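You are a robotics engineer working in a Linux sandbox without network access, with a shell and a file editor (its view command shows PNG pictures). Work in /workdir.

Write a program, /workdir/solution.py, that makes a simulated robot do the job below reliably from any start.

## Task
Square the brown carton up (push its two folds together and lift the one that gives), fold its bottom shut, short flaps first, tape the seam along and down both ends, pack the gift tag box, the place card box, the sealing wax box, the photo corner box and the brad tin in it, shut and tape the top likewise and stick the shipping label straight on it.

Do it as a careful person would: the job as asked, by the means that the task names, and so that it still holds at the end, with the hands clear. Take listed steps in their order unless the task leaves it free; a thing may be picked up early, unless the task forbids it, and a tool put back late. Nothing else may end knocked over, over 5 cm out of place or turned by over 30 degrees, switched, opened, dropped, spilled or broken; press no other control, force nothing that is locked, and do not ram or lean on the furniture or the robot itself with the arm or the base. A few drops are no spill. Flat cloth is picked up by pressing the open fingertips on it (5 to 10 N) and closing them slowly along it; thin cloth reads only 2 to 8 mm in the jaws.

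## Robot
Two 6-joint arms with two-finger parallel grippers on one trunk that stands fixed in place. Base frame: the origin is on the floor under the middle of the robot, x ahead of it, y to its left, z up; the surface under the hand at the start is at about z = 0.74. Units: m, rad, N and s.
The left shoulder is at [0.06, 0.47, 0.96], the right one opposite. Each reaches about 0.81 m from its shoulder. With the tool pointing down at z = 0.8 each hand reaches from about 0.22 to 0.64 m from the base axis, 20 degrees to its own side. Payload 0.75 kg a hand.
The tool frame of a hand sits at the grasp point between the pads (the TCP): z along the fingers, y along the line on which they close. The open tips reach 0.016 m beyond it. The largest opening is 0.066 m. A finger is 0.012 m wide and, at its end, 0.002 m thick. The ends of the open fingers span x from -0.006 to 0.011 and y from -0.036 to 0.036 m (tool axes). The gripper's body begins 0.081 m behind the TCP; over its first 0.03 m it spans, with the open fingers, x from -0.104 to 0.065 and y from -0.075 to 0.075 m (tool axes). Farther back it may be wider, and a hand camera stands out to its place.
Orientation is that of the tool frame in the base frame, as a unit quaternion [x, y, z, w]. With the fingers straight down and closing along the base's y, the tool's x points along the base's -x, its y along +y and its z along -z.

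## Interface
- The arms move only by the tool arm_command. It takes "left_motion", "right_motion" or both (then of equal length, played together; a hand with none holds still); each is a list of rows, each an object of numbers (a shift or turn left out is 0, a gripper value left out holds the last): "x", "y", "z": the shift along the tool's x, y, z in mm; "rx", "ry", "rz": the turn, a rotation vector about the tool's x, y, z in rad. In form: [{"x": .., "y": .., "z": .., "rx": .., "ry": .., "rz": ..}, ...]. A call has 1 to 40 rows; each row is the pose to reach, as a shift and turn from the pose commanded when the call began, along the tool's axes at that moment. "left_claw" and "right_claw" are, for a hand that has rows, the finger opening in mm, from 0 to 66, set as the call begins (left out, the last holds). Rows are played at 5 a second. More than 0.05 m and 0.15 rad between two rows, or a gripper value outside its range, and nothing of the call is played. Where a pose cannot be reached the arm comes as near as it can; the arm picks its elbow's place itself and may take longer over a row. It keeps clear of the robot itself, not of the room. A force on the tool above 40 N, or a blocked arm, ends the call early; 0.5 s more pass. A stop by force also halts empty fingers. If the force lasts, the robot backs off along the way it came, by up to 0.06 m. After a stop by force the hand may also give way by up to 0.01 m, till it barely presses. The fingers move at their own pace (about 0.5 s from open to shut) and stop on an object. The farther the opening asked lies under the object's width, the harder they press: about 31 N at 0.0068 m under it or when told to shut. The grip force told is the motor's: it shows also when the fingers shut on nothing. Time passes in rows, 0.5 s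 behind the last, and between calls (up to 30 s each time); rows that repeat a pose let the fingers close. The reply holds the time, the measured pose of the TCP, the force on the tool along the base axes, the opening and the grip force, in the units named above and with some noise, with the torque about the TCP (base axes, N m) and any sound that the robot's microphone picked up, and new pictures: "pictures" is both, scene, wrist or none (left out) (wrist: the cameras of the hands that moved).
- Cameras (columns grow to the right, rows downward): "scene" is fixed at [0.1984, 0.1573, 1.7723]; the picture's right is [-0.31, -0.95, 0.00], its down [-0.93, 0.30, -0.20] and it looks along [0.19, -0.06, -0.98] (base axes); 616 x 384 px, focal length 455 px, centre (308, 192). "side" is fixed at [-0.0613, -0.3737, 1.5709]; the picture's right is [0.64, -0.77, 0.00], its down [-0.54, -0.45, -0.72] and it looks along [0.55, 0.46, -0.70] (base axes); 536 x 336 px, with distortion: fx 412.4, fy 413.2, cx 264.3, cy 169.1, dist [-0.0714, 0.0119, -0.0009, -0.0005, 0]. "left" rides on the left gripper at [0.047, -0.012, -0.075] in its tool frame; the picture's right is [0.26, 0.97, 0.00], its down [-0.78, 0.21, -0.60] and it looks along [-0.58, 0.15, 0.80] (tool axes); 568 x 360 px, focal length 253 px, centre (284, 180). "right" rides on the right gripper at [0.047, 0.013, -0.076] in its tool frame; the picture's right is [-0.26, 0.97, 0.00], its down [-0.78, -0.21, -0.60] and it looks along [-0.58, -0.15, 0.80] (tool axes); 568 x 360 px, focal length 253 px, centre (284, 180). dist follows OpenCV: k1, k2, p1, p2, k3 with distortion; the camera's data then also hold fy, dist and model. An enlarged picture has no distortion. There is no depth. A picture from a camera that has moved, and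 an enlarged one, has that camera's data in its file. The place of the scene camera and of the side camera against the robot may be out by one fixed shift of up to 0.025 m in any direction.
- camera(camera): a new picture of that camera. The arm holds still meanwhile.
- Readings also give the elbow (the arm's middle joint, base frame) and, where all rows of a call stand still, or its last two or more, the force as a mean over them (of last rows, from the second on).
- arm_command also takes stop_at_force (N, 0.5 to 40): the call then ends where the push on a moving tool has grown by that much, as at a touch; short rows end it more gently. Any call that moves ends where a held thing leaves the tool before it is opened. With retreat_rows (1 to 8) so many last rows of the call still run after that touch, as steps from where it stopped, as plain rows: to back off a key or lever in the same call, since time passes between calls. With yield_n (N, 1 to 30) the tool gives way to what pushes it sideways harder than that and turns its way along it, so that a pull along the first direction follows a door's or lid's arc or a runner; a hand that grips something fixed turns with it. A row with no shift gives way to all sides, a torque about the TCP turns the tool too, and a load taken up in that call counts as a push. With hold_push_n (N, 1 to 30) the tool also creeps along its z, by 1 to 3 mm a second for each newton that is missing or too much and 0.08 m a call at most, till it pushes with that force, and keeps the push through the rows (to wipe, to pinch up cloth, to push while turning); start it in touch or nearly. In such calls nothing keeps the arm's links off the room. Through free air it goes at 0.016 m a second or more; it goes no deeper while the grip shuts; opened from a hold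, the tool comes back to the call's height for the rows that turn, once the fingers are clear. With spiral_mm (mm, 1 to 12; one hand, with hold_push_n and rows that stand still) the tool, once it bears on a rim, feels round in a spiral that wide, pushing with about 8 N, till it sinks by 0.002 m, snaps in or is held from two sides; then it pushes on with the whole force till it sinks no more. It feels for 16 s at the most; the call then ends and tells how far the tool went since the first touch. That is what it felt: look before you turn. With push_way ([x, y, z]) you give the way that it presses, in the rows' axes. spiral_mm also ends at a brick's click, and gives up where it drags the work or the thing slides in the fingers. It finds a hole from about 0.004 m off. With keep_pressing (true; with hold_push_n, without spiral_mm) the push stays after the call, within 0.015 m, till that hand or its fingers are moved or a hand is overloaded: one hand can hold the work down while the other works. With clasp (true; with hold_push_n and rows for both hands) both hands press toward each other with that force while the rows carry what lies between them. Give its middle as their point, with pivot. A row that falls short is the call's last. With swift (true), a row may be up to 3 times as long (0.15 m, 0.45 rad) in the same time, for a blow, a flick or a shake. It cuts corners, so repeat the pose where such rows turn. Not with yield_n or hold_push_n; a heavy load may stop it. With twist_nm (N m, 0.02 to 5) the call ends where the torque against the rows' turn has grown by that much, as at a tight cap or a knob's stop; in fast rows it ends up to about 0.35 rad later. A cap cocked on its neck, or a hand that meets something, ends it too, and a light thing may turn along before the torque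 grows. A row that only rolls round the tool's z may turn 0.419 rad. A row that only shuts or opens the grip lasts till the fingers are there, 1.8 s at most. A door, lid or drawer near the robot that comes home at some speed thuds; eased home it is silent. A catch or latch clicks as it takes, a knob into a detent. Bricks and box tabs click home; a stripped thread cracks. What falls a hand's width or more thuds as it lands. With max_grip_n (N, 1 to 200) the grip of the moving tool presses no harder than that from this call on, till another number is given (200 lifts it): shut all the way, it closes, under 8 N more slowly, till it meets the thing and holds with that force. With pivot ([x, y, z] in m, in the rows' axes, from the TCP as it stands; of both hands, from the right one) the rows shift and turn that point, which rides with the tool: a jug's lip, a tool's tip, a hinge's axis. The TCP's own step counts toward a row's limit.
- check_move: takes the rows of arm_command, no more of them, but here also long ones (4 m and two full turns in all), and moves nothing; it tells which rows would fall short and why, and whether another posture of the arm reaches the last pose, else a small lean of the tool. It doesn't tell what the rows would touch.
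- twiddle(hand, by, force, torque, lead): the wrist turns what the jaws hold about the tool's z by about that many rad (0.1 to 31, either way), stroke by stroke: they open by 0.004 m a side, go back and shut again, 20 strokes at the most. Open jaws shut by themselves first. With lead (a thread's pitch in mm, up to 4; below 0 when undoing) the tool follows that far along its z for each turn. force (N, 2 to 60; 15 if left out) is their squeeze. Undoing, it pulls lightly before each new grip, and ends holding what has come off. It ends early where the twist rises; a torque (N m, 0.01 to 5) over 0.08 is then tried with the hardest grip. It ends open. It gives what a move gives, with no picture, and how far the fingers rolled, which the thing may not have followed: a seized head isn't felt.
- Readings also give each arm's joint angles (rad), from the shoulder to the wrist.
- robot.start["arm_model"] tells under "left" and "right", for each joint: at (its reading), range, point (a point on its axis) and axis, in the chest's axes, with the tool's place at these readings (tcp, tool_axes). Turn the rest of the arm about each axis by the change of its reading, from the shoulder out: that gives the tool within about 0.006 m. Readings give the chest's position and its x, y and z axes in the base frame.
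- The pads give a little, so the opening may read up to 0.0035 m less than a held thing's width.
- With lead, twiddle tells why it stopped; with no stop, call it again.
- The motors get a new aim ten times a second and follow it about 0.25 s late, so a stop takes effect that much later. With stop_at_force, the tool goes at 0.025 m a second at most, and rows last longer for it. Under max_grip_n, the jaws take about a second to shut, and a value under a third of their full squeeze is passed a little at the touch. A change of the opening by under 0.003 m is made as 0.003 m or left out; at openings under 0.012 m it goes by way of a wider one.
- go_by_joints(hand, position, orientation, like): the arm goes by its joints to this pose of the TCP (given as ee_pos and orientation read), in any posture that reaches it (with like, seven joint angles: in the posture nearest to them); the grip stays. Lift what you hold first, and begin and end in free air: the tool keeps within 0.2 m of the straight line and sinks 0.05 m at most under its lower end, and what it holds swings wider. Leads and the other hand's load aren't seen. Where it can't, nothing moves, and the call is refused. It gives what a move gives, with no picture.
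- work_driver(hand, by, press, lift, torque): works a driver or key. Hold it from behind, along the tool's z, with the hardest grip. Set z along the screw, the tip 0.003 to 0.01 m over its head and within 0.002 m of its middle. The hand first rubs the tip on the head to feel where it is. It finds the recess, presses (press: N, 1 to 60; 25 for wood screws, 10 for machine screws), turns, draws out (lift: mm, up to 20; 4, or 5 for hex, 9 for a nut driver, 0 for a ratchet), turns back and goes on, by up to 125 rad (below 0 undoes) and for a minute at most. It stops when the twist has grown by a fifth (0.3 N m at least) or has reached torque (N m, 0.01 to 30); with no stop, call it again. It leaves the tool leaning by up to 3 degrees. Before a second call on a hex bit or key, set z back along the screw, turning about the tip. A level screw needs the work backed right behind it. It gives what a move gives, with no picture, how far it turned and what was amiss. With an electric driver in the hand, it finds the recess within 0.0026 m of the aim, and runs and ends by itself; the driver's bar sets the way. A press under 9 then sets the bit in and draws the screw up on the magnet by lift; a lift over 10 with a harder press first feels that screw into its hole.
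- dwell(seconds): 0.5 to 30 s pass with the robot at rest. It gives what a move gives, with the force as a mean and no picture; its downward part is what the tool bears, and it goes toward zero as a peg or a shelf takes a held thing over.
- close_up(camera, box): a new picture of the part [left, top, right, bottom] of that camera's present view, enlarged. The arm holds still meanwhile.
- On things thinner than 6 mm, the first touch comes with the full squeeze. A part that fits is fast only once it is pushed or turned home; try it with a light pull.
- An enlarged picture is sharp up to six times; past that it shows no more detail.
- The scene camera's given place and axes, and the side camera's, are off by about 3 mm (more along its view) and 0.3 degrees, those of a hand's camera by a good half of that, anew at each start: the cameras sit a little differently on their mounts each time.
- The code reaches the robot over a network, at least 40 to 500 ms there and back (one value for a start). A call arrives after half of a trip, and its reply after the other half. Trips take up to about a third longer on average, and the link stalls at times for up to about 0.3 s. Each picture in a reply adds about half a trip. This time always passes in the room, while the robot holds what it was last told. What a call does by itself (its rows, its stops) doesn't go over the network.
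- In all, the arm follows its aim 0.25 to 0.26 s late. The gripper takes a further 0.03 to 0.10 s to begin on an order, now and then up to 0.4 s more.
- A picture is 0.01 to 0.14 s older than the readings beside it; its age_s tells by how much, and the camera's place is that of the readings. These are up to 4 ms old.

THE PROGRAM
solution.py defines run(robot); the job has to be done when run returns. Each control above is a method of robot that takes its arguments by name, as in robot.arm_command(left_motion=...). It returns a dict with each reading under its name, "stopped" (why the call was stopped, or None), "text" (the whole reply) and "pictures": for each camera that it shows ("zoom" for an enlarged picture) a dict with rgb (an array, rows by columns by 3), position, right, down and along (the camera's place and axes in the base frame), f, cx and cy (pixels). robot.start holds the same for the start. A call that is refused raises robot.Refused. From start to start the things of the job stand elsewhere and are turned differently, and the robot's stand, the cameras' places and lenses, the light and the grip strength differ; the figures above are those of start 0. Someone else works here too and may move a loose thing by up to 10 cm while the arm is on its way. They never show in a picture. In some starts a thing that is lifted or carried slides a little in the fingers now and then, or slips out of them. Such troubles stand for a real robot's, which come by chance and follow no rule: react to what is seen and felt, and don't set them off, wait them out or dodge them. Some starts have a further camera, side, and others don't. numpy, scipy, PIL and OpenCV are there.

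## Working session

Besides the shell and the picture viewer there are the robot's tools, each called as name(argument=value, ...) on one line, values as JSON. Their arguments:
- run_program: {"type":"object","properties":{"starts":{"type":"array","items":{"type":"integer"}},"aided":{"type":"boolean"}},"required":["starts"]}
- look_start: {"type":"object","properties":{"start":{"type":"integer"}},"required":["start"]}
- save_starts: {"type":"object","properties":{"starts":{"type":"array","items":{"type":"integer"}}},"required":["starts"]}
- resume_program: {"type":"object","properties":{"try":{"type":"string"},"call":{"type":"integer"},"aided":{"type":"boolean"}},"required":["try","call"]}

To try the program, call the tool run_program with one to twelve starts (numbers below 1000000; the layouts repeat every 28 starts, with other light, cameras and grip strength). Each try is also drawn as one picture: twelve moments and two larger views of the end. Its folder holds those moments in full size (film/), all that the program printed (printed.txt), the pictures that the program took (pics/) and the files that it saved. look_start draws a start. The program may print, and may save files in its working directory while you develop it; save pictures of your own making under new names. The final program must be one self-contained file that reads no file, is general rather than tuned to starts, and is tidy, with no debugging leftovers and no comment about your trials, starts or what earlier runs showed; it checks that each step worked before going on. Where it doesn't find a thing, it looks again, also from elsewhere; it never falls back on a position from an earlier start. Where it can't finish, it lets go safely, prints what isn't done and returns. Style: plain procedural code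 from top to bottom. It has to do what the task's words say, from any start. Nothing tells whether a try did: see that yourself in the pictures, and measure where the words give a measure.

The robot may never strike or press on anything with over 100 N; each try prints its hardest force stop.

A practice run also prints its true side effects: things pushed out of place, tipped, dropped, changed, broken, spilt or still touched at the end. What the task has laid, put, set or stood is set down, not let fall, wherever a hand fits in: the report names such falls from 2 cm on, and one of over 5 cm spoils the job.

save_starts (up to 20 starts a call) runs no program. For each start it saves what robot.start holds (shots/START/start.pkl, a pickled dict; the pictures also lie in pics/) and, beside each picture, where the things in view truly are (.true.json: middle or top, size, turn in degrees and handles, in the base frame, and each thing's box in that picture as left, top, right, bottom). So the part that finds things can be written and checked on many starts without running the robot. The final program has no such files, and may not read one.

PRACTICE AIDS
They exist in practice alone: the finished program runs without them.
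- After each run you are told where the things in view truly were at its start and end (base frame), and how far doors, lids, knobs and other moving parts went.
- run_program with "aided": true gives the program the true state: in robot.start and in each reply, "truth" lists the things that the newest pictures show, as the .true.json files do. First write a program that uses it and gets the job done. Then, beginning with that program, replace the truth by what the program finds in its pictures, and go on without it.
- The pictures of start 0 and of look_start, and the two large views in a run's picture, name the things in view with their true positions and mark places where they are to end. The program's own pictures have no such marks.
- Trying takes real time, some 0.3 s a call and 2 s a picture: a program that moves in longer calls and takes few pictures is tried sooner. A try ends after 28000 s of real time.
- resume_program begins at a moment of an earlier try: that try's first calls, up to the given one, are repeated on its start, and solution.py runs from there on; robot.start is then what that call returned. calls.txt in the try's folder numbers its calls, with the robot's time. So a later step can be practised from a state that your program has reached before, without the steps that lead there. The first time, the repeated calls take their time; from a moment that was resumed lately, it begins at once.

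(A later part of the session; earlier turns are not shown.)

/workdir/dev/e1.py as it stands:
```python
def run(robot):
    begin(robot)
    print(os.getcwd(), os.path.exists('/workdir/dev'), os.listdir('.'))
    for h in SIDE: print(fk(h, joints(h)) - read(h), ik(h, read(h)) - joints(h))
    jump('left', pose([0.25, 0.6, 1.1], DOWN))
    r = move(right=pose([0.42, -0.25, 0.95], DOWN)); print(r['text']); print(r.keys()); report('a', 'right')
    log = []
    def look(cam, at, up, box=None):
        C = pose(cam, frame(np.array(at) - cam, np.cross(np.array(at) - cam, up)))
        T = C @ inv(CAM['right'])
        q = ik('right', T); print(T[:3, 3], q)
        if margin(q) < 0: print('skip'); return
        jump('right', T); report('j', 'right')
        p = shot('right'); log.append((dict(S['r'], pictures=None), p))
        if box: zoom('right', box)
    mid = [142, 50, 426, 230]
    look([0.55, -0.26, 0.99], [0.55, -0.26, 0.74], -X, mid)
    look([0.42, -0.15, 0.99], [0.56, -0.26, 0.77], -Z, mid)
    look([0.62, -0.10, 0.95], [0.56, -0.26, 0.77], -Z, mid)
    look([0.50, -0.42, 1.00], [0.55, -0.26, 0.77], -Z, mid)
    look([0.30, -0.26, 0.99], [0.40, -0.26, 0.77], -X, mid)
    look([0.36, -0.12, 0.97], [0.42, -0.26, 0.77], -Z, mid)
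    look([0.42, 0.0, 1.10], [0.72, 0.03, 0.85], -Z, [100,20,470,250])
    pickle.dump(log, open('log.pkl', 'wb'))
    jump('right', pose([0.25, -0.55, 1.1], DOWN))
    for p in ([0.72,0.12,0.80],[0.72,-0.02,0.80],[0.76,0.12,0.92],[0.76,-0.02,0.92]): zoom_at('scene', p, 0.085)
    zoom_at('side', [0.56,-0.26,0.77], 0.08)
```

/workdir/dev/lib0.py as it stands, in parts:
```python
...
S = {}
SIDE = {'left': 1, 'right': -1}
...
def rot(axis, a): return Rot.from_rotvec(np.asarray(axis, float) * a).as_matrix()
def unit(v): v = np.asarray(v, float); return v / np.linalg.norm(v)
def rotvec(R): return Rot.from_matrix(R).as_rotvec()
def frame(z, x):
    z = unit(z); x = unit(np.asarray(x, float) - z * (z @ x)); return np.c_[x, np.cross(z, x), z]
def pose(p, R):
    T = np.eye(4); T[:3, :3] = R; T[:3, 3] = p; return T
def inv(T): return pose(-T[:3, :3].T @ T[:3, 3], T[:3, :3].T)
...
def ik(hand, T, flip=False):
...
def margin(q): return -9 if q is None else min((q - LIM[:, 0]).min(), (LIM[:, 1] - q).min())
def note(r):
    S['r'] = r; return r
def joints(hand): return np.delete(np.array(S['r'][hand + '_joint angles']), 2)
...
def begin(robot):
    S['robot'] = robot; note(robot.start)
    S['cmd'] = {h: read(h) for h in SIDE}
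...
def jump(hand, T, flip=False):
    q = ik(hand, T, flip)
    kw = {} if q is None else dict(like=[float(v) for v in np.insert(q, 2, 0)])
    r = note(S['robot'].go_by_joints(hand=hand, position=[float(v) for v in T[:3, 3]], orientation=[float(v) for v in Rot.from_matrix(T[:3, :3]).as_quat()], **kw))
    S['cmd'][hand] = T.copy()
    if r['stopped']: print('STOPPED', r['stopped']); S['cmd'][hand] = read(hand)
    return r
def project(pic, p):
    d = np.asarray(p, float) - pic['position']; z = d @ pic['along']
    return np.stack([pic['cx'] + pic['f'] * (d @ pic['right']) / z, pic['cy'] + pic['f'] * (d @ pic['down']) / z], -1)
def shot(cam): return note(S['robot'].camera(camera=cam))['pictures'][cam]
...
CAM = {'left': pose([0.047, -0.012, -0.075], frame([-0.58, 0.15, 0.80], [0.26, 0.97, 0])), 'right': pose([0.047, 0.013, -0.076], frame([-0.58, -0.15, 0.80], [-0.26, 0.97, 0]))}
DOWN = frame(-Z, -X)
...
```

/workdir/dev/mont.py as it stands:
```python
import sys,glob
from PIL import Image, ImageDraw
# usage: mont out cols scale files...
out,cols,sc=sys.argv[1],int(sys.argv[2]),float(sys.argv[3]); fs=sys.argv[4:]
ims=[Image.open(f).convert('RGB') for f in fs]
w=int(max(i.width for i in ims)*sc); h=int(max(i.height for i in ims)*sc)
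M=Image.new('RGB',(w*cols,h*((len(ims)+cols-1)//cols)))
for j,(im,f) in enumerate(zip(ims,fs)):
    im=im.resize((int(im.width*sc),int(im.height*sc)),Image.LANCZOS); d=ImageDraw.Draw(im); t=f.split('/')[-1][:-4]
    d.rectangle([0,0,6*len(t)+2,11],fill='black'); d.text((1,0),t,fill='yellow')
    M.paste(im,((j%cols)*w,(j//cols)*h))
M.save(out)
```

```bash
cd /workdir; head -3 runs/004_start5/printed.txt | cut -c1-200; ls runs/004_start5 runs/004_start5/pics | tr '\n' ' '; python3 dev/mont.py tmp/a.png 2 1 $(ls runs/004_start5/pics/0{0[1-9],1[0-4]}*.png 2>/dev/null);  python3 dev/mont.py tmp/b.png 2 1 $(ls runs/004_start5/pics/*.png | tail -5)
```

```text
/workdir/runs/004_start5 True ['.link', 'solution.py', 'printed.txt', 'pics']
[[ 0.      0.001  -0.      0.0001]
 [ 0.001  -0.     -0.0012 -0.0001]
runs/004_start5: calls.txt film film.png log.pkl pics printed.txt solution.py  runs/004_start5/pics: 000_left.json 000_left.png 000_right.json 000_right.png 000_scene.json 000_scene.png 000_side.json 000_side.png 005_right.json 005_right.png 006_zoom.json 006_zoom.png 008_right.json 008_right.png 009_zoom.json 009_zoom.png 012_right.json 012_right.png 013_zoom.json 013_zoom.png 015_right.json 015_right.png 016_zoom.json 016_zoom.png 019_zoom.json 019_zoom.png 020_zoom.json 020_zoom.png 021_zoom.json 021_zoom.png 022_zoom.json 022_zoom.png 023_zoom.json 023_zoom.png 
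```

View /workdir/tmp/a.png

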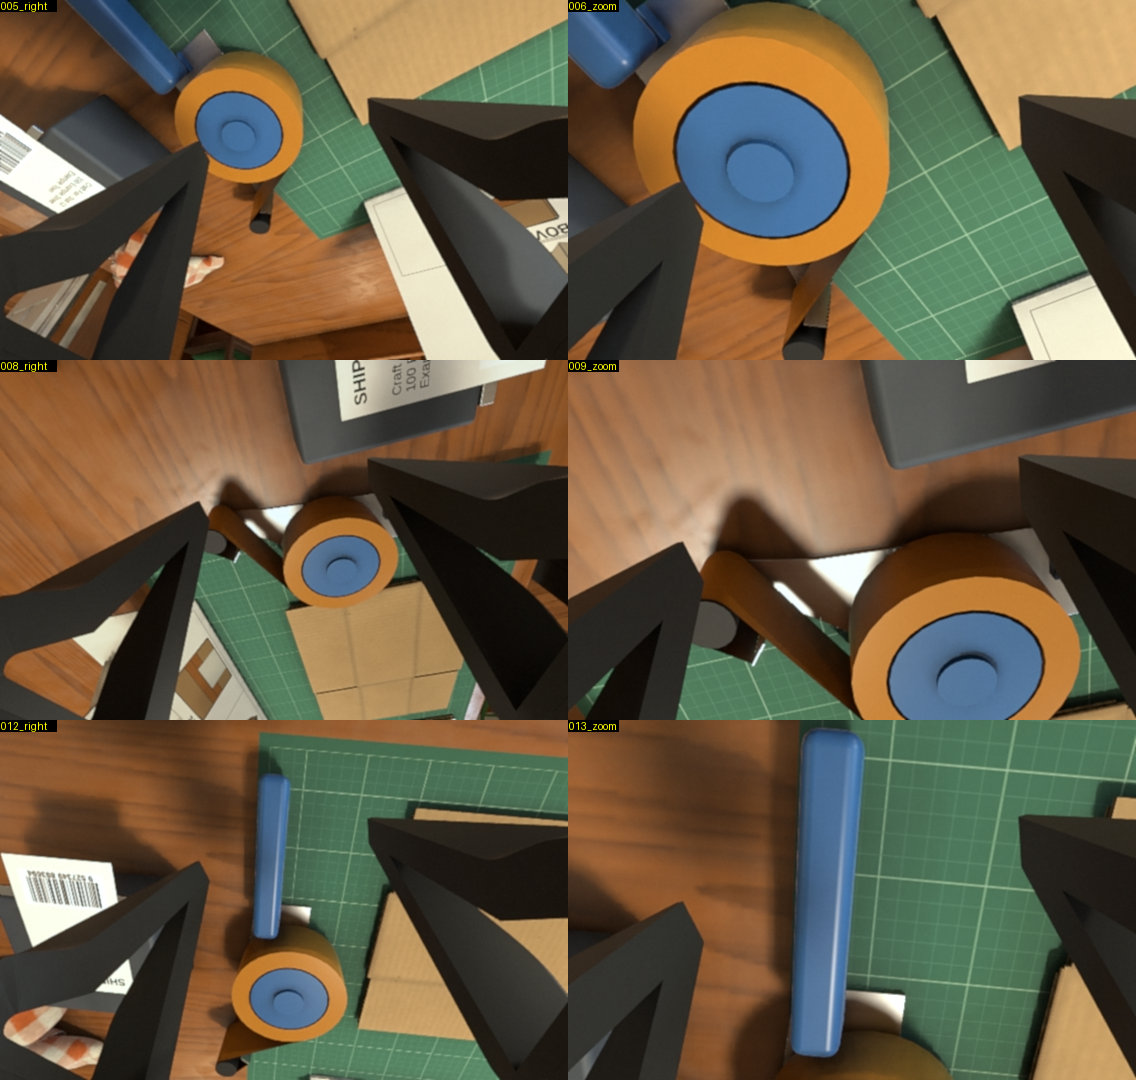

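View /workdir/tmp/b.png

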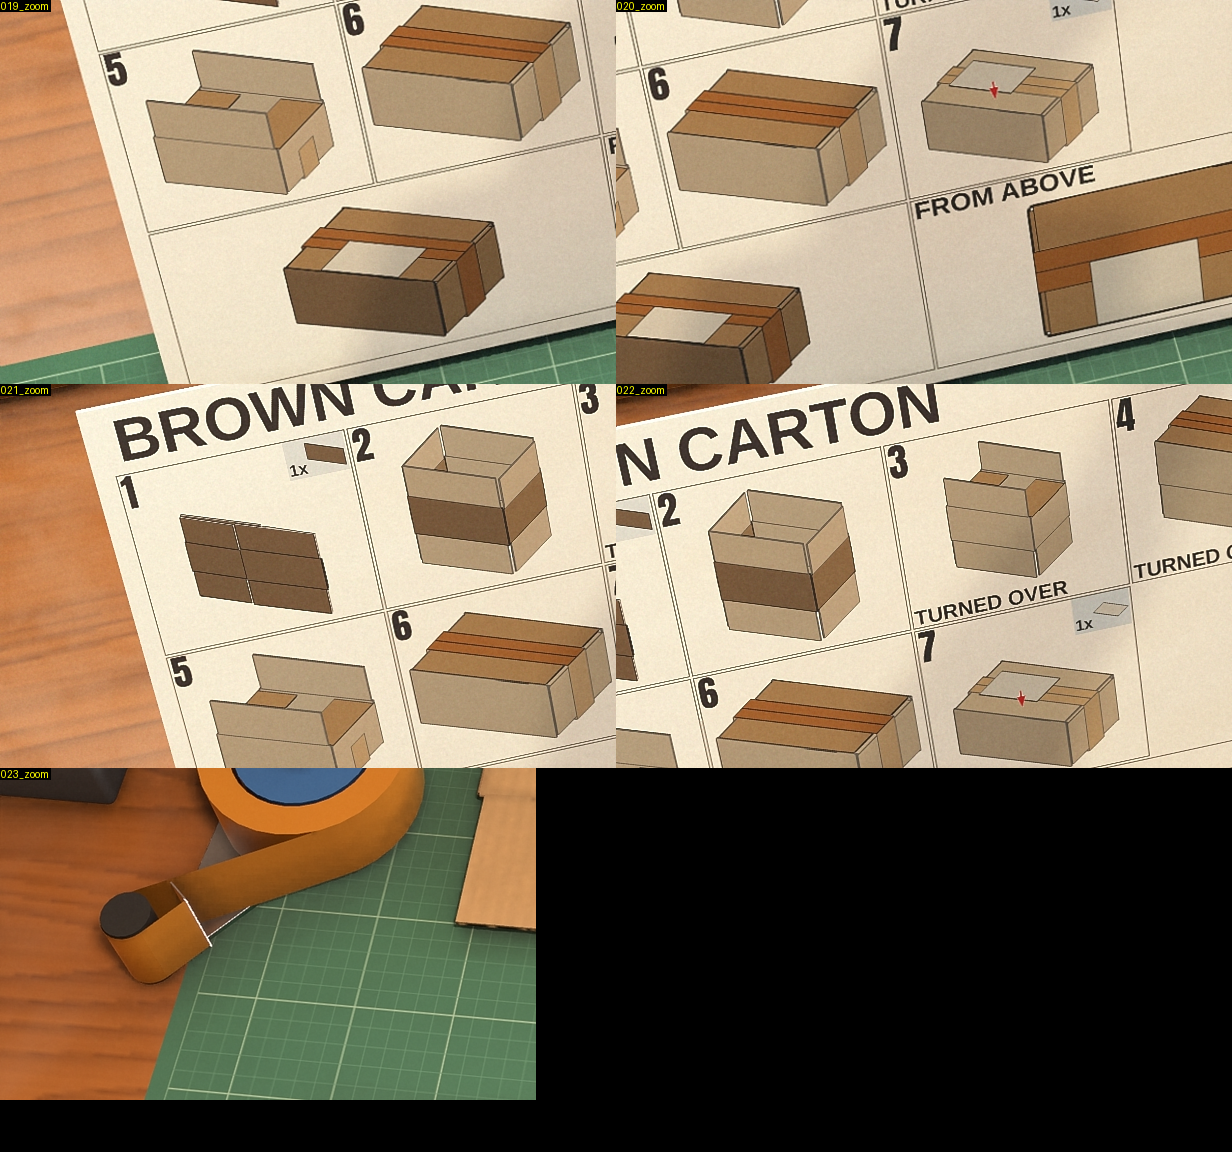

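```bash
cd /workdir; cat > dev/vis.py <<'E'
import sys; sys.path.insert(0,'/workdir/dev')
from lib0 import *
from PIL import Image
def load(f):
    f=f[:-4] if f.endswith('.png') else f
    p=json.load(open(f+'.json')); p={k:(np.array(v) if isinstance(v,list) else v) for k,v in p.items()}
    p['rgb']=np.array(Image.open(f+'.png').convert('RGB')); return p
def ray(pic,u):
    u=np.asarray(u,float)
    return pic['along']+(u[...,:1]-pic['cx'])/pic['f']*pic['right']+(u[...,1:]-pic['cy'])/pic['f']*pic['down']
def onplane(pic,u,z):
    d=ray(pic,u); return pic['position']+d*((z-pic['position'][2])/d[...,2:])
def rect(pic,z,x0,x1,y0,y1,res=0.001,grid=0.05):
    xs=np.arange(x1,x0,-res); ys=np.arange(y1,y0,-res)
    P=np.stack(np.broadcast_arrays(xs[:,None],ys[None,:],z),-1)
    u=project(pic,P).astype(np.float32)
    im=cv2.remap(pic['rgb'],u[...,0],u[...,1],cv2.INTER_CUBIC)
    if grid:
        for x in np.arange(np.ceil(x0/grid)*grid,x1,grid):
            r=int(round((x1-x)/res)); im[r:r+1,::4]=(255,255,0); cv2.putText(im,f'{x:.2f}',(0,r),0,0.35,(255,255,0))
        for y in np.arange(np.ceil(y0/grid)*grid,y1,grid):
            c=int(round((y1-y)/res)); im[::4,c:c+1]=(255,255,0); cv2.putText(im,f'{y:.2f}',(c,10),0,0.35,(255,255,0))
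    return im
def save(im,f='/workdir/tmp/a.png'): Image.fromarray(im).save(f)
E
python3 - <<'E'
import sys; sys.path.insert(0,'/workdir/dev')
from vis import *
a=load('runs/003_start5/pics/006_zoom'); b=load('runs/003_start5/pics/011_zoom'); c=load('runs/004_start5/pics/023_zoom')
ims=[rect(p,z,0.27,0.63,-0.33,-0.15,0.0005,0.02) for p,z in ((a,0.796),(b,0.796),(c,0.796),(b,0.744))]
save(np.hstack(ims))
a=load('runs/003_start5/pics/008_zoom'); b=load('runs/003_start5/pics/013_zoom')
save(np.vstack([rect(p,0.752,0.26,0.6,-0.25,0.3,0.0007,0.05) for p in (a,b)]),'tmp/b.png')
E
```

```text
(no output)
```

View /workdir/tmp/a.png

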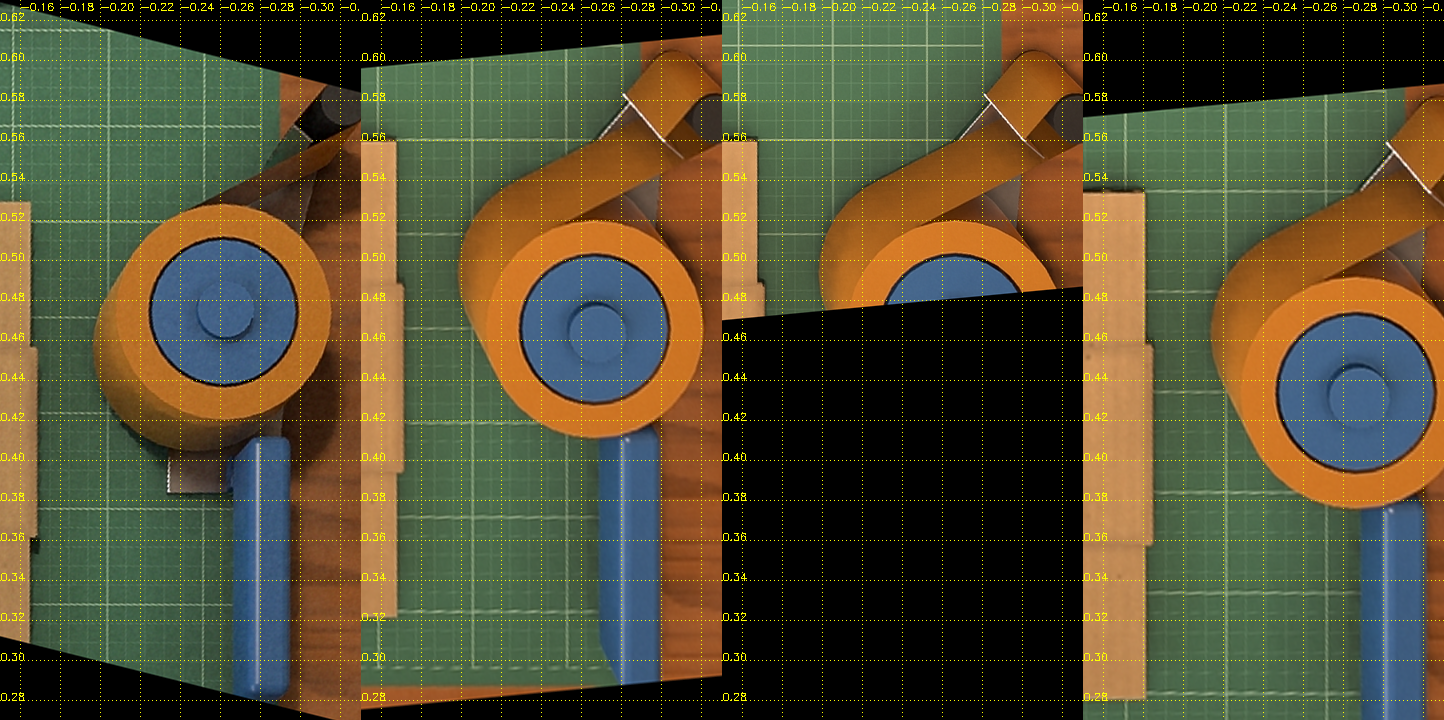

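View /workdir/tmp/b.png

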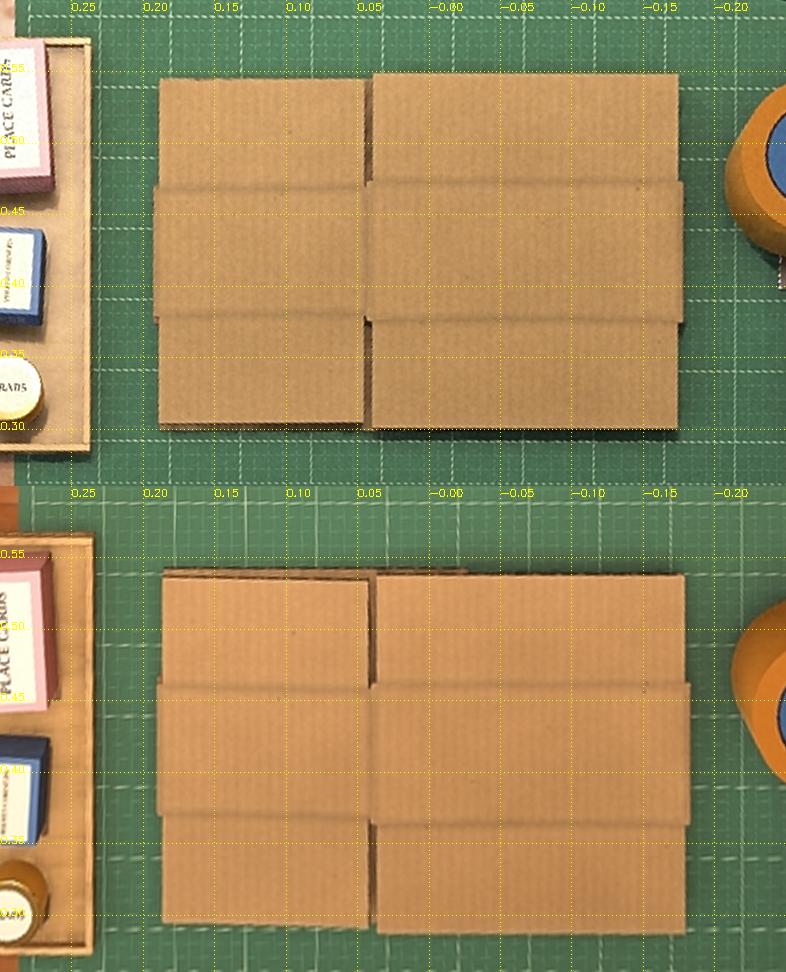

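```bash
cd /workdir; cat > dev/e2.py <<'E'
def run(robot):
    begin(robot)
    rng = np.random.default_rng(1)
    park = {'left': pose([0.25, 0.6, 1.1], DOWN), 'right': pose([0.25, -0.55, 1.1], DOWN)}
    for h in SIDE: jump(h, park[h])
    log = [('scene', None, shot('scene'))]
    for h in ('right', 'left'):
        Ts = []
        while len(Ts) < 22:
            p = np.array([rng.uniform(0.28, 0.5), SIDE[h] * rng.uniform(-0.05, 0.3), rng.uniform(0.88, 1.05)])
            d = p - [0.06, 0.47 * SIDE[h], 0.96]; az = np.arctan2(d[1], d[0]) + rng.uniform(-1.0, 1.0)
            tilt = rng.uniform(0, 1.5)
            R = rot(Z, az) @ rot(Y, -tilt) @ DOWN @ rot(Z, rng.uniform(-2.9, 2.9))
            T = pose(p, R); q = ik(h, T)
            if margin(q) < 0.1 or q[2] < 0.4: continue
            C = T @ CAM[h]
            ax = C[:3, :3] @ unit([0, -0.3, 1])
            if ax[2] > -0.5: continue
            g = C[:3, 3] + ax * (0.74 - C[2, 3]) / ax[2]
            if not (0.3 < g[0] < 0.62 and -0.25 < g[1] < 0.22): continue
            Ts.append((q[5], T))
        for _, T in sorted(Ts, key=lambda a: a[0]):
            try: jump(h, T)
            except robot.Refused as e: print(e); continue
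            p = shot(h); log.append((h, dict(S['r'], pictures=None, cmd=T), p))
        jump(h, park[h])
    pickle.dump(log, open('log.pkl', 'wb'))
E
./mk dev/lib0.py dev/e2.py
```

```text
(no output)
```

run_program(starts=[5,13])

```text
start 5: the program ran to its end; ended at 121 s after 93 calls; force stops 0; side effects: none; picture: runs/005_start5/film.png
truly, at the start (base frame, m): brown carton middle [0.43, 0.09, 0.742], turned -90.0 degrees; gift tag box middle [0.52, 0.39, 0.759], turned -93.0 degrees; brown carton inside top [0.388, 0.09, 0.818], turned -90.0 degrees; place card box middle [0.52, 0.3, 0.76], turned -87.0 degrees; sealing wax box middle [0.385, 0.39, 0.757], turned -87.0 degrees; photo corner box middle [0.41, 0.3, 0.758], turned -93.0 degrees; brad tin middle [0.33, 0.3, 0.756], turned -90.0 degrees; shipping label middle [0.414, -0.425, 0.815], turned -90.0 degrees; brown carton back bottom flap middle [0.344, -0.06, 0.751], turned to 0.0 degrees (shut 90.0, open 0.0); brown carton back wall middle [0.43, -0.06, 0.751], turned to 178.0 degrees (shut 90.0, open 0.0); order tray middle [0.435, 0.345, 0.745], turned -90.0 degrees; brown carton front bottom flap middle [0.344, 0.09, 0.742], turned to 0.0 degrees (shut 90.0, open 0.0); brown carton back top flap middle [0.517, -0.06, 0.751], turned to 0.0 degrees (shut 90.0, open 0.0); brown carton left bottom flap middle [0.348, 0.125, 0.748], turned to 0.0 degrees (shut 90.0, open 0.0); brown carton left wall middle [0.43, 0.125, 0.748], turned to 2.0 degrees (shut 90.0, open 0.0); blue tape gun middle [0.446, -0.265, 0.769], turned 0.0 degrees
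truly, at the end (base frame, m): gift tag box middle [0.52, 0.39, 0.759], turned -93.0 degrees; brown carton inside top [0.388, 0.09, 0.818], turned -90.0 degrees; place card box middle [0.52, 0.3, 0.76], turned -87.0 degrees; sealing wax box middle [0.385, 0.39, 0.757], turned -87.0 degrees; photo corner box middle [0.41, 0.3, 0.758], turned -93.0 degrees; brad tin middle [0.33, 0.3, 0.756], turned -90.0 degrees; shipping label middle [0.414, -0.425, 0.815], turned -90.0 degrees; label feeder middle [0.44, -0.425, 0.777], turned -90.0 degrees
truly, parts that move: brown carton back bottom flap turns from 90 (shut) to 0 (open) degrees: 0 at the start, 0 to 0 on the way, 0 at the end; brown carton back wall turns from 90 (shut) to 0 (open) degrees: 178 at the start, 178 to 178 on the way, 178 at the end; brown carton front bottom flap turns from 90 (shut) to 0 (open) degrees: 0 at the start, 0 to 0 on the way, 0 at the end; brown carton back top flap turns from 90 (shut) to 0 (open) degrees: 0 at the start, 0 to 0 on the way, 0 at the end; brown carton left bottom flap turns from 90 (shut) to 0 (open) degrees: 0 at the start, 0 to 0 on the way, 0 at the end; brown carton left wall turns from 90 (shut) to 0 (open) degrees: 2 at the start, 2 to 2 on the way, 2 at the end; brown carton front top flap turns from 90 (shut) to 0 (open) degrees: 0 at the start, 0 to 0 on the way, 0 at the end; brown carton right bottom flap turns from 90 (shut) to 0 (open) degrees: -0 at the start, -0 to -0 on the way, -0 at the end

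start 13: the program ran to its end; ended at 94 s after 93 calls; force stops 0; side effects: none; picture: runs/005_start13/film.png
truly, at the start (base frame, m): brown carton middle [0.48, 0.09, 0.742], turned -90.0 degrees; gift tag box middle [0.57, 0.39, 0.759], turned -93.0 degrees; brown carton inside top [0.438, 0.09, 0.818], turned -90.0 degrees; place card box middle [0.57, 0.3, 0.76], turned -87.0 degrees; sealing wax box middle [0.435, 0.39, 0.757], turned -87.0 degrees; photo corner box middle [0.46, 0.3, 0.758], turned -93.0 degrees; brad tin middle [0.38, 0.3, 0.756], turned -90.0 degrees; shipping label middle [0.464, -0.425, 0.815], turned -90.0 degrees; order tray middle [0.485, 0.345, 0.745], turned -90.0 degrees; brown carton back bottom flap middle [0.394, -0.06, 0.751], turned to 0.0 degrees (shut 90.0, open 0.0); brown carton front bottom flap middle [0.394, 0.09, 0.742], turned to 0.0 degrees (shut 90.0, open 0.0); brown carton left bottom flap middle [0.398, 0.125, 0.748], turned to 0.0 degrees (shut 90.0, open 0.0); brown carton back wall middle [0.481, -0.06, 0.751], turned to 178.0 degrees (shut 90.0, open 0.0); brown carton left wall middle [0.48, 0.125, 0.748], turned to 2.0 degrees (shut 90.0, open 0.0); brown carton right wall middle [0.481, -0.095, 0.744], turned to 2.0 degrees (shut 90.0, open 0.0); brown carton left top flap middle [0.563, 0.125, 0.748], turned to 0.0 degrees (shut 90.0, open 0.0)
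truly, at the end (base frame, m): gift tag box middle [0.57, 0.39, 0.759], turned -93.0 degrees; brown carton inside top [0.438, 0.09, 0.818], turned -90.0 degrees; place card box middle [0.57, 0.3, 0.76], turned -87.0 degrees; sealing wax box middle [0.435, 0.39, 0.757], turned -87.0 degrees; photo corner box middle [0.46, 0.3, 0.758], turned -93.0 degrees; brad tin middle [0.38, 0.3, 0.756], turned -90.0 degrees; shipping label middle [0.464, -0.425, 0.815], turned -90.0 degrees; label feeder middle [0.49, -0.425, 0.777], turned -90.0 degrees
truly, parts that move: brown carton back bottom flap turns from 90 (shut) to 0 (open) degrees: 0 at the start, 0 to 0 on the way, 0 at the end; brown carton front bottom flap turns from 90 (shut) to 0 (open) degrees: 0 at the start, 0 to 0 on the way, 0 at the end; brown carton left bottom flap turns from 90 (shut) to 0 (open) degrees: 0 at the start, 0 to 0 on the way, 0 at the end; brown carton back wall turns from 90 (shut) to 0 (open) degrees: 178 at the start, 178 to 178 on the way, 178 at the end; brown carton left wall turns from 90 (shut) to 0 (open) degrees: 2 at the start, 2 to 2 on the way, 2 at the end; brown carton right wall turns from 90 (shut) to 0 (open) degrees: 2 at the start, 2 to 2 on the way, 2 at the end; brown carton left top flap turns from 90 (shut) to 0 (open) degrees: 0 at the start, 0 to 0 on the way, 0 at the end; brown carton back top flap turns from 90 (shut) to 0 (open) degrees: 0 at the start, 0 to 0 on the way, 0 at the end
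```

```bash
cd /workdir; cat > dev/grid.py <<'E'
from vis import *
from scipy.optimize import least_squares, minimize
from scipy import ndimage as ndi
TABLE=0.7405
def mat_mask(pic):
    c=cv2.GaussianBlur(pic['rgb'].astype(np.float32),(0,0),1.5)
    m=(c[...,1]>c[...,0]*1.12)&(c[...,1]>c[...,2]*1.1)&(c[...,1]>25)
    m=ndi.binary_closing(m,iterations=2); return ndi.binary_erosion(m,iterations=3)
def ridge(pic,s=1.0):
    g=np.log(pic['rgb'].astype(np.float32).sum(2)+10)
    gx=ndi.gaussian_filter(g,s,order=(0,1)); gy=ndi.gaussian_filter(g,s,order=(1,0))
    xx=ndi.gaussian_filter(g,s,order=(0,2)); yy=ndi.gaussian_filter(g,s,order=(2,0)); xy=ndi.gaussian_filter(g,s,order=(1,1))
    lam=(xx+yy)/2-np.sqrt((xx-yy)**2/4+xy**2); a=0.5*np.arctan2(2*xy,xx-yy)+np.pi/2
    nx,ny=np.cos(a),np.sin(a); t=-(gx*nx+gy*ny)/np.minimum(lam,-1e-6)
    m=mat_mask(pic)&(np.abs(t)<0.6)&(lam<-0.004)
    v,u=np.nonzero(m); w=-lam[m]
    return np.c_[u+t[m]*nx[m],v+t[m]*ny[m]],np.c_[-ny[m],nx[m]],w
def campose(pic): return pose(pic['position'],frame(pic['along'],pic['right']))
def with_pose(pic,C): return dict(pic,position=C[:3,3],right=C[:3,0],down=C[:3,1],along=C[:3,2])
def fit_grid(pic,yaw,org=None,span=7,off=0.0):
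    u,t,w=ridge(pic)
    if len(w)<200: return None
    u=u+off
    keep=w>np.percentile(w,60); u,t,w=u[keep],t[keep],w[keep]
    C0=pose([0,0,-TABLE],rot(Z,-yaw))@campose(pic)
    d=np.c_[(u-[pic['cx'],pic['cy']])/pic['f'],np.ones(len(u))]; dt=np.c_[t/pic['f'],np.zeros(len(u))]
    def hit(R,p,d):
        D=d@R.T; return p[:2]-D[:,:2]*p[2]/np.minimum(D[:,2:],-0.05)
    P=hit(C0[:3,:3],C0[:3,3],d); e=hit(C0[:3,:3],C0[:3,3],d+dt)-P; e/=np.linalg.norm(e,axis=1)[:,None]
    k=(np.abs(e[:,0])>np.abs(e[:,1])).astype(int); ok=np.abs(e).max(1)>0.95
    d,k,w=d[ok],k[ok],w[ok]; i=np.arange(len(k)); w=np.minimum(w,np.percentile(w,80))
    def ph(x):
        R=rot(x[:3],1)@C0[:3,:3]; p=C0[:3,3]+[0,0,x[3]]
        z=w*np.exp(2j*np.pi*hit(R,p,d)[i,k]/0.05); return np.array([z[k==0].sum(),z[k==1].sum()])/w.sum()
    rng=np.random.default_rng(0); s=np.radians(span)
    c=rng.uniform(-1,1,(600,4))*[s,s,s,0.025]; sc=[np.abs(ph(x)).sum() for x in c]
    best=min((minimize(lambda x:-np.abs(ph(x*[1,1,1,.3])).sum(),c[j]/[1,1,1,.3],method='Nelder-Mead',options=dict(xatol=1e-3,fatol=1e-3,initial_simplex=c[j]/[1,1,1,.3]+np.r_[np.zeros((1,4)),np.eye(4)*0.02])) for j in np.argsort(sc)[-4:]),key=lambda r:r.fun)
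    x=best.x*[1,1,1,.3]; a=np.angle(ph(x))/2/np.pi*0.05
    x=np.r_[x[:3],-a,x[3]]
    def res(x):
        R=rot(x[:3],1)@C0[:3,:3]; p=C0[:3,3]+x[3:]; P=hit(R,p,d); r=(P[i,k]+0.025)%0.05-0.025
        return r/np.sqrt(((P-p[:2])**2).sum(1)+p[2]**2)*pic['f']
    r=least_squares(res,x,loss='cauchy',f_scale=0.5,x_scale=[1,1,1,.3,.3,.3]); x=r.x
    inl=np.abs(res(x))<1
    cov=np.linalg.pinv(r.jac.T@r.jac)*0.25*10
    if org is not None: x[3:5]=(x[3:5]+org+0.025)%0.05-0.025
    C=pose(C0[:3,3]+x[3:],rot(x[:3],1)@C0[:3,:3])
    return inv(pose([0,0,-TABLE],rot(Z,-yaw)))@C, x, inl.mean(), inl.sum(), np.sqrt(np.diag(cov))
E
cat > tmp/t1.py <<'E'
import sys; sys.path.insert(0,'/workdir/dev')
from grid import *
for run in ('005_start5','005_start13'):
    log=pickle.load(open(f'runs/{run}/log.pkl','rb'))
    out=[]
    print(fit_grid(log[0][2],0,span=1)[1:])
    for h,r,p in log[1:]:
        f=fit_grid(p,0,org=np.array([0.04,0.03]))
        if f is None: print('none'); continue
        C,x,inl,n,sd=f
        T=pose(r[h+'_ee_pos'],Rot.from_quat(r[h+'_orientation']).as_matrix()); Tt=C@inv(campose(p))@T
        D=inv(T)@Tt
        out.append((h,r,p,C,inl,sd))
        print(h[0],np.round(np.delete(r[h+'_joint angles'],2),1),'rot(base)',np.round(np.degrees(x[:3]),1),'tool',np.round(np.degrees(rotvec(D[:3,:3])),1),'dTCP',np.round((Tt-T)[:3,3]*1000).astype(int),f'{inl:.2f} {np.degrees(sd[:3]).max():.2f}')
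    pickle.dump(out,open(f'tmp/{run}.fit','wb'))
E
time python3 tmp/t1.py
```

```text
(array([ 0.0005,  0.0017,  0.0024, -0.0437, -0.0342,  0.0041]), np.float64(0.6894812680115274), np.int64(957), array([0.0049, 0.0057, 0.0016, 0.0076, 0.0073, 0.004 ]))Traceback (most recent call last):
  File "/workdir/tmp/t1.py", line 11, in <module>
    T=pose(r[h+'_ee_pos'],Rot.from_quat(r[h+'_orientation']).as_matrix()); Tt=C@inv(campose(p))@T
           ~^^^^^^^^^^^^^
KeyError: 'right_ee_pos'

real	0m1.198s
user	0m1.230s
sys	0m0.136s
```

```bash
cd /workdir; sed -i "s/    S\['r'\] = r; return r/    S['r'] = dict(S.get('r', {}), **r); return r/" dev/lib0.py; cat > tmp/t1.py <<'E'
import sys; sys.path.insert(0,'/workdir/dev')
from grid import *
for run,st in (('005_start5',5),('005_start13',13)):
    log=pickle.load(open(f'runs/{run}/log.pkl','rb')); s=pickle.load(open(f'shots/{st}/start.pkl','rb'))
    M={h:inv(pose(s[h+'_ee_pos'],Rot.from_quat(s[h+'_orientation']).as_matrix()))@campose(s['pictures'][h]) for h in SIDE}
    out=[]
    print(log[1][1].keys(), M['right'][:3].ravel())
    print(fit_grid(log[0][2],0,span=1)[1])
    for h,r,p in log[1:]:
        f=fit_grid(p,0,org=np.array([0.04,0.04]))
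        if f is None: print('none'); continue
        C,x,inl,n,sd=f
        T=campose(p)@inv(M[h]); Tt=C@inv(M[h]); q=ik(h,T)
        D=inv(T)@Tt
        out.append((h,q,T,Tt,p,inl,sd,r['cmd']))
        print(h[0],np.round(q,1),'base',np.round(np.degrees(x[:3]),1),'tool',np.round(np.degrees(rotvec(D[:3,:3])),1),'dTCP',np.round((Tt-T)[:3,3]*1000).astype(int),f'{inl:.2f} {np.degrees(sd[:3]).max():.2f}')
    pickle.dump(out,open(f'tmp/{run}.fit','wb'))
E
time python3 tmp/t1.py | sed 's/  */ /g' | head -50
```

```text
dict_keys(['stopped', 'text', 'taken', 'pictures', 'cmd']) [-0.2577 -0.7762 -0.5754 0.0473 0.9662 -0.2086 -0.1513 0.0124 -0.0025 -0.5949 0.8038 -0.0761]
[ 0.0005 0.0017 0.0024 -0.0437 -0.0342 0.0041]
r [ 0.8 0.1 1.9 -0.4 0.7 -2.9] base [-3.8 -1. 3.4] tool [-1.1 -0.8 -5. ] dTCP [-7 -1 -1] 0.51 0.27
r [ 1.2 0.1 1.8 -0.6 0.7 -2.6] base [-3.2 -2.4 2.8] tool [-1.2 -0.2 -4.8] dTCP [-6 -1 -1] 0.62 0.09
r [ 1.4 0.1 2.1 -1.2 1. -2.2] base [-3.1 -2.1 2.6] tool [-1.5 1. -4.2] dTCP [-4 3 5] 0.63 0.16
r [ 0.7 0.3 1.7 -0. 1.1 -2.2] base [-1.7 19.6 4.8] tool [ -5.5 -18.9 -4.6] dTCP [-17 -1 -35] 0.38 0.38
r [ 0.7 0.4 1.6 -0. 0.8 -2.1] base [-2.7 -0.8 4.3] tool [-1.6 0.3 -4.9] dTCP [-10 0 -3] 0.44 0.08
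r [ 0.8 0.7 1.1 0. 1.4 -2. ] base [-1.3 2.2 6.3] tool [-2.2 -1.6 -6.2] dTCP [-8 -2 -7] 0.25 0.16
r [ 0.3 0.1 2.1 0.6 0.8 -1.9] base [-1.7 -0.7 5. ] tool [-1.9 1. -4.8] dTCP [-13 3 -4] 0.51 0.07
r [ 0.7 0.1 1.7 0.2 1.3 -1.2] base [-4.3 -1.9 3.2] tool [-0.1 4.7 -3.2] dTCP [20 2 16] 0.46 0.22
r [ 0.3 -0.4 2.5 0.9 0.8 -0.9] base [-2.1 -1.7 4.6] tool [-0.4 2. -4.9] dTCP [-11 3 -6] 0.60 0.14
r [ 0.8 0.4 1.7 -0.8 0.8 -0.8] base [-3.7 -0.8 3.3] tool [ 0.5 1.4 -4.9] dTCP [-6 3 1] 0.48 0.16
r [ 0.7 0.1 2. -0. 0.9 -0.4] base [-2.5 -0.7 4.4] tool [ 1. 1.6 -4.8] dTCP [-7 0 -2] 0.53 0.08
r [ 0.7 0.1 2.3 -0.3 0.3 0.3] base [-3.1 -1.2 4.4] tool [ 0.5 0.8 -5.5] dTCP [-7 3 -2] 0.57 0.10
r [0.7 0.8 0.9 0.1 1.4 0.6] base [-2.6 -1. 3.6] tool [ 2.5 -0.2 -3.8] dTCP [-7 -1 -2] 0.52 0.20
r [ 1. 0.8 0.8 -0.4 1.4 0.7] base [-3.1 -1.3 2.9] tool [ 2.2 -0.7 -3.7] dTCP [-6 0 1] 0.67 0.14
r [ 0.6 -0.1 2. 0.2 1.1 1. ] base [-2.7 -1. 4.2] tool [ 2.3 -1. -4.4] dTCP [-6 -3 -3] 0.56 0.17
r [ 1.1 0.3 1.7 -0.3 0.8 1.1] base [-2.8 -2.2 3.7] tool [ 1.5 -0.6 -4.8] dTCP [-5 1 0] 0.69 0.13
r [0.8 0.4 1.5 1. 0.7 1.1] base [-1.8 -2.8 4. ] tool [ 2.2 -0.4 -4.8] dTCP [-13 2 -7] 0.61 0.10
r [0.8 0.3 1.9 0.7 0.7 1.5] base [-1.6 -1.7 4.7] tool [ 1.8 -1.3 -4.8] dTCP [-11 -1 -5] 0.50 0.12
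r [1.1 0.3 1.9 0.2 0.3 2.4] base [-2.5 -2.3 4.2] tool [ 0.9 -1.2 -5.2] dTCP [-10 0 -4] 0.56 0.07
r [1.1 0.4 1.3 0. 1.2 2.5] base [-2.5 -1.7 3.6] tool [-0.4 -2.3 -4. ] dTCP [-5 -3 -2] 0.61 0.20
r [ 0.9 0.9 0.7 -0.3 1.4 2.5] base [-3.5 -0.7 2.8] tool [-0.9 -2.2 -3.8] dTCP [-8 -2 0] 0.60 0.15
r [0.4 0.1 2.2 1.1 0.6 2.6] base [-2.7 17.8 6.9] tool [ -1.3 -18.3 5.9] dTCP [-22 12 -41] 0.38 0.26
l [ 1.2 0.2 1.8 -0.5 0.7 -3. ] base [2. 1.5 2.8] tool [ 0.1 -3.2 -2. ] dTCP [-1 12 -4] 0.47 0.14
l [ 0.6 0.6 1.2 0.4 1.2 -2.8] base [ 0.7 -0.9 6.5] tool [ 0.9 3.3 -5.6] dTCP [ -6 -26 15] 0.33 0.27
l [ 1. 0. 2.2 -0.7 0.4 -2.6] base [1.6 1.4 3.1] tool [ 1.2 -3. -2.1] dTCP [ 1 11 -5] 0.44 0.14
l [ 0.5 0.4 1.4 0.2 1.2 -2.6] base [-0.7 -1.4 7.2] tool [-1.2 3. -6.6] dTCP [26 15 -3] 0.21 0.27
l [ 0.6 0.2 1.9 0.1 0.4 -2.3] base [1.6 4.3 1. ] tool [ 3.6 -2.7 -1.5] dTCP [-9 8 11] 0.27 0.14
l [ 1.1 0.2 2.3 -2.2 0.2 -1.9] base [-1.5 -1. 3.1] tool [ 2.7 -0.9 -2.2] dTCP [9 5 4] 0.47 0.06
l [ 0.9 0. 2.5 -2.4 0.5 -1.5] base [-1.9 -1.5 2.5] tool [ 2.9 -0.2 -2. ] dTCP [6 7 5] 0.61 0.13
l [ 0.5 0.5 1.1 0.5 1.3 -1.5] base [2.9 3. 0.3] tool [ 3.2 1.8 -1.9] dTCP [-15 8 26] 0.57 0.26
l [ 0.8 0.5 1.2 0.3 1.1 -1. ] base [0.9 3. 0.6] tool [ 2.5 0.7 -1.7] dTCP [-7 7 -3] 0.58 0.15
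l [ 0.6 -0. 1.7 -0.1 1.5 -0.9] base [0.8 2.6 1.7] tool [ 2.5 1.1 -1.6] dTCP [-8 5 -1] 0.62 0.09
l [ 0.8 0.2 1.6 0.3 1. -0.5] base [1.2 2.9 0.7] tool [ 1.7 2. -1.8] dTCP [-7 7 -2] 0.65 0.10
l [ 0.9 -0. 2.1 0. 0.5 -0.5] base [1.1 2.7 1.7] tool [ 1.2 2.3 -2.1] dTCP [-6 7 -6] 0.66 0.11
l [ 1. 0.1 2. -0.3 0.6 -0.4] base [1.5 1.8 2.5] tool [ 1.3 2.4 -2.1] dTCP [-2 11 -5] 0.64 0.10
l [ 0.7 0.5 1.2 0.4 1.1 -0.1] base [1. 3.1 0.5] tool [ 0.8 2.6 -1.8] dTCP [-7 6 -3] 0.59 0.11
l [ 0.9 0.4 1.6 -0.3 0.9 0.6] base [1.3 2. 2.3] tool [-1.1 2.5 -1.9] dTCP [-5 11 -4] 0.60 0.18
l [0.7 0.2 1.7 0.9 0.9 1.3] base [ 0. 3.3 -1. ] tool [-2.5 1.3 -1.9] dTCP [-9 4 -1] 0.55 0.08
l [0.9 0.2 1.5 0. 1.5 1.5] base [2.1 2.5 1.6] tool [-3.1 1. -1.6] dTCP [-6 9 2] 0.58 0.23
l [ 1. 0.4 1.5 -0.2 0.5 1.9] base [1.6 2.7 1.8] tool [-2.9 -0.9 -2. ] dTCP [-3 10 -8] 0.68 0.11
l [0.6 0.4 1.6 0.1 1.2 2.6] base [-0.7 8.8 3. ] tool [-8.1 -2.7 -3.7] dTCP [ 8 10 7] 0.39 0.53
l [ 1. 0.2 1.9 -0.1 0.8 2.7] base [1.9 2.5 2. ] tool [-1.9 -2.6 -1.9] dTCP [-6 10 -4] 0.47 0.24
l [0.7 0.6 1.6 1.1 0.5 2.9] base [ 6.1 10. -8.5] tool [ 3.6 -14. -1.1] dTCP [-4 28 24] 0.58 0.87
l [ 1.2 0.7 0.7 -0.3 1.6 2.9] base [-1.7 3.3 2.8] tool [-3.2 0.1 -3.3] dTCP [-13 16 29] 0.41 0.41
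dict_keys(['stopped', 'text', 'taken', 'pictures', 'cmd']) [-0.2546 -0.7758 -0.5773 0.0473 0.967 -0.2034 -0.1531 0.0128 0.0014 -0.5973 0.802 -0.076 ]
[ 0.0002 0.0046 0.0028 0.0112 -0.0373 -0.0026]
r [ 0.8 0.1 1.9 -0.4 0.7 -2.9] base [-2.3 -1.8 3.2] tool [-1. 0.7 -4.2] dTCP [-10 7 0] 0.51 0.25
r [ 1.2 0.1 1.8 -0.6 0.7 -2.6] base [-1.6 -2.6 3. ] tool [-0.6 1.2 -4. ] dTCP [-12 6 0] 0.63 0.09
real	0m15.347s
user	0m20.116s
sys	0m0.442s
```

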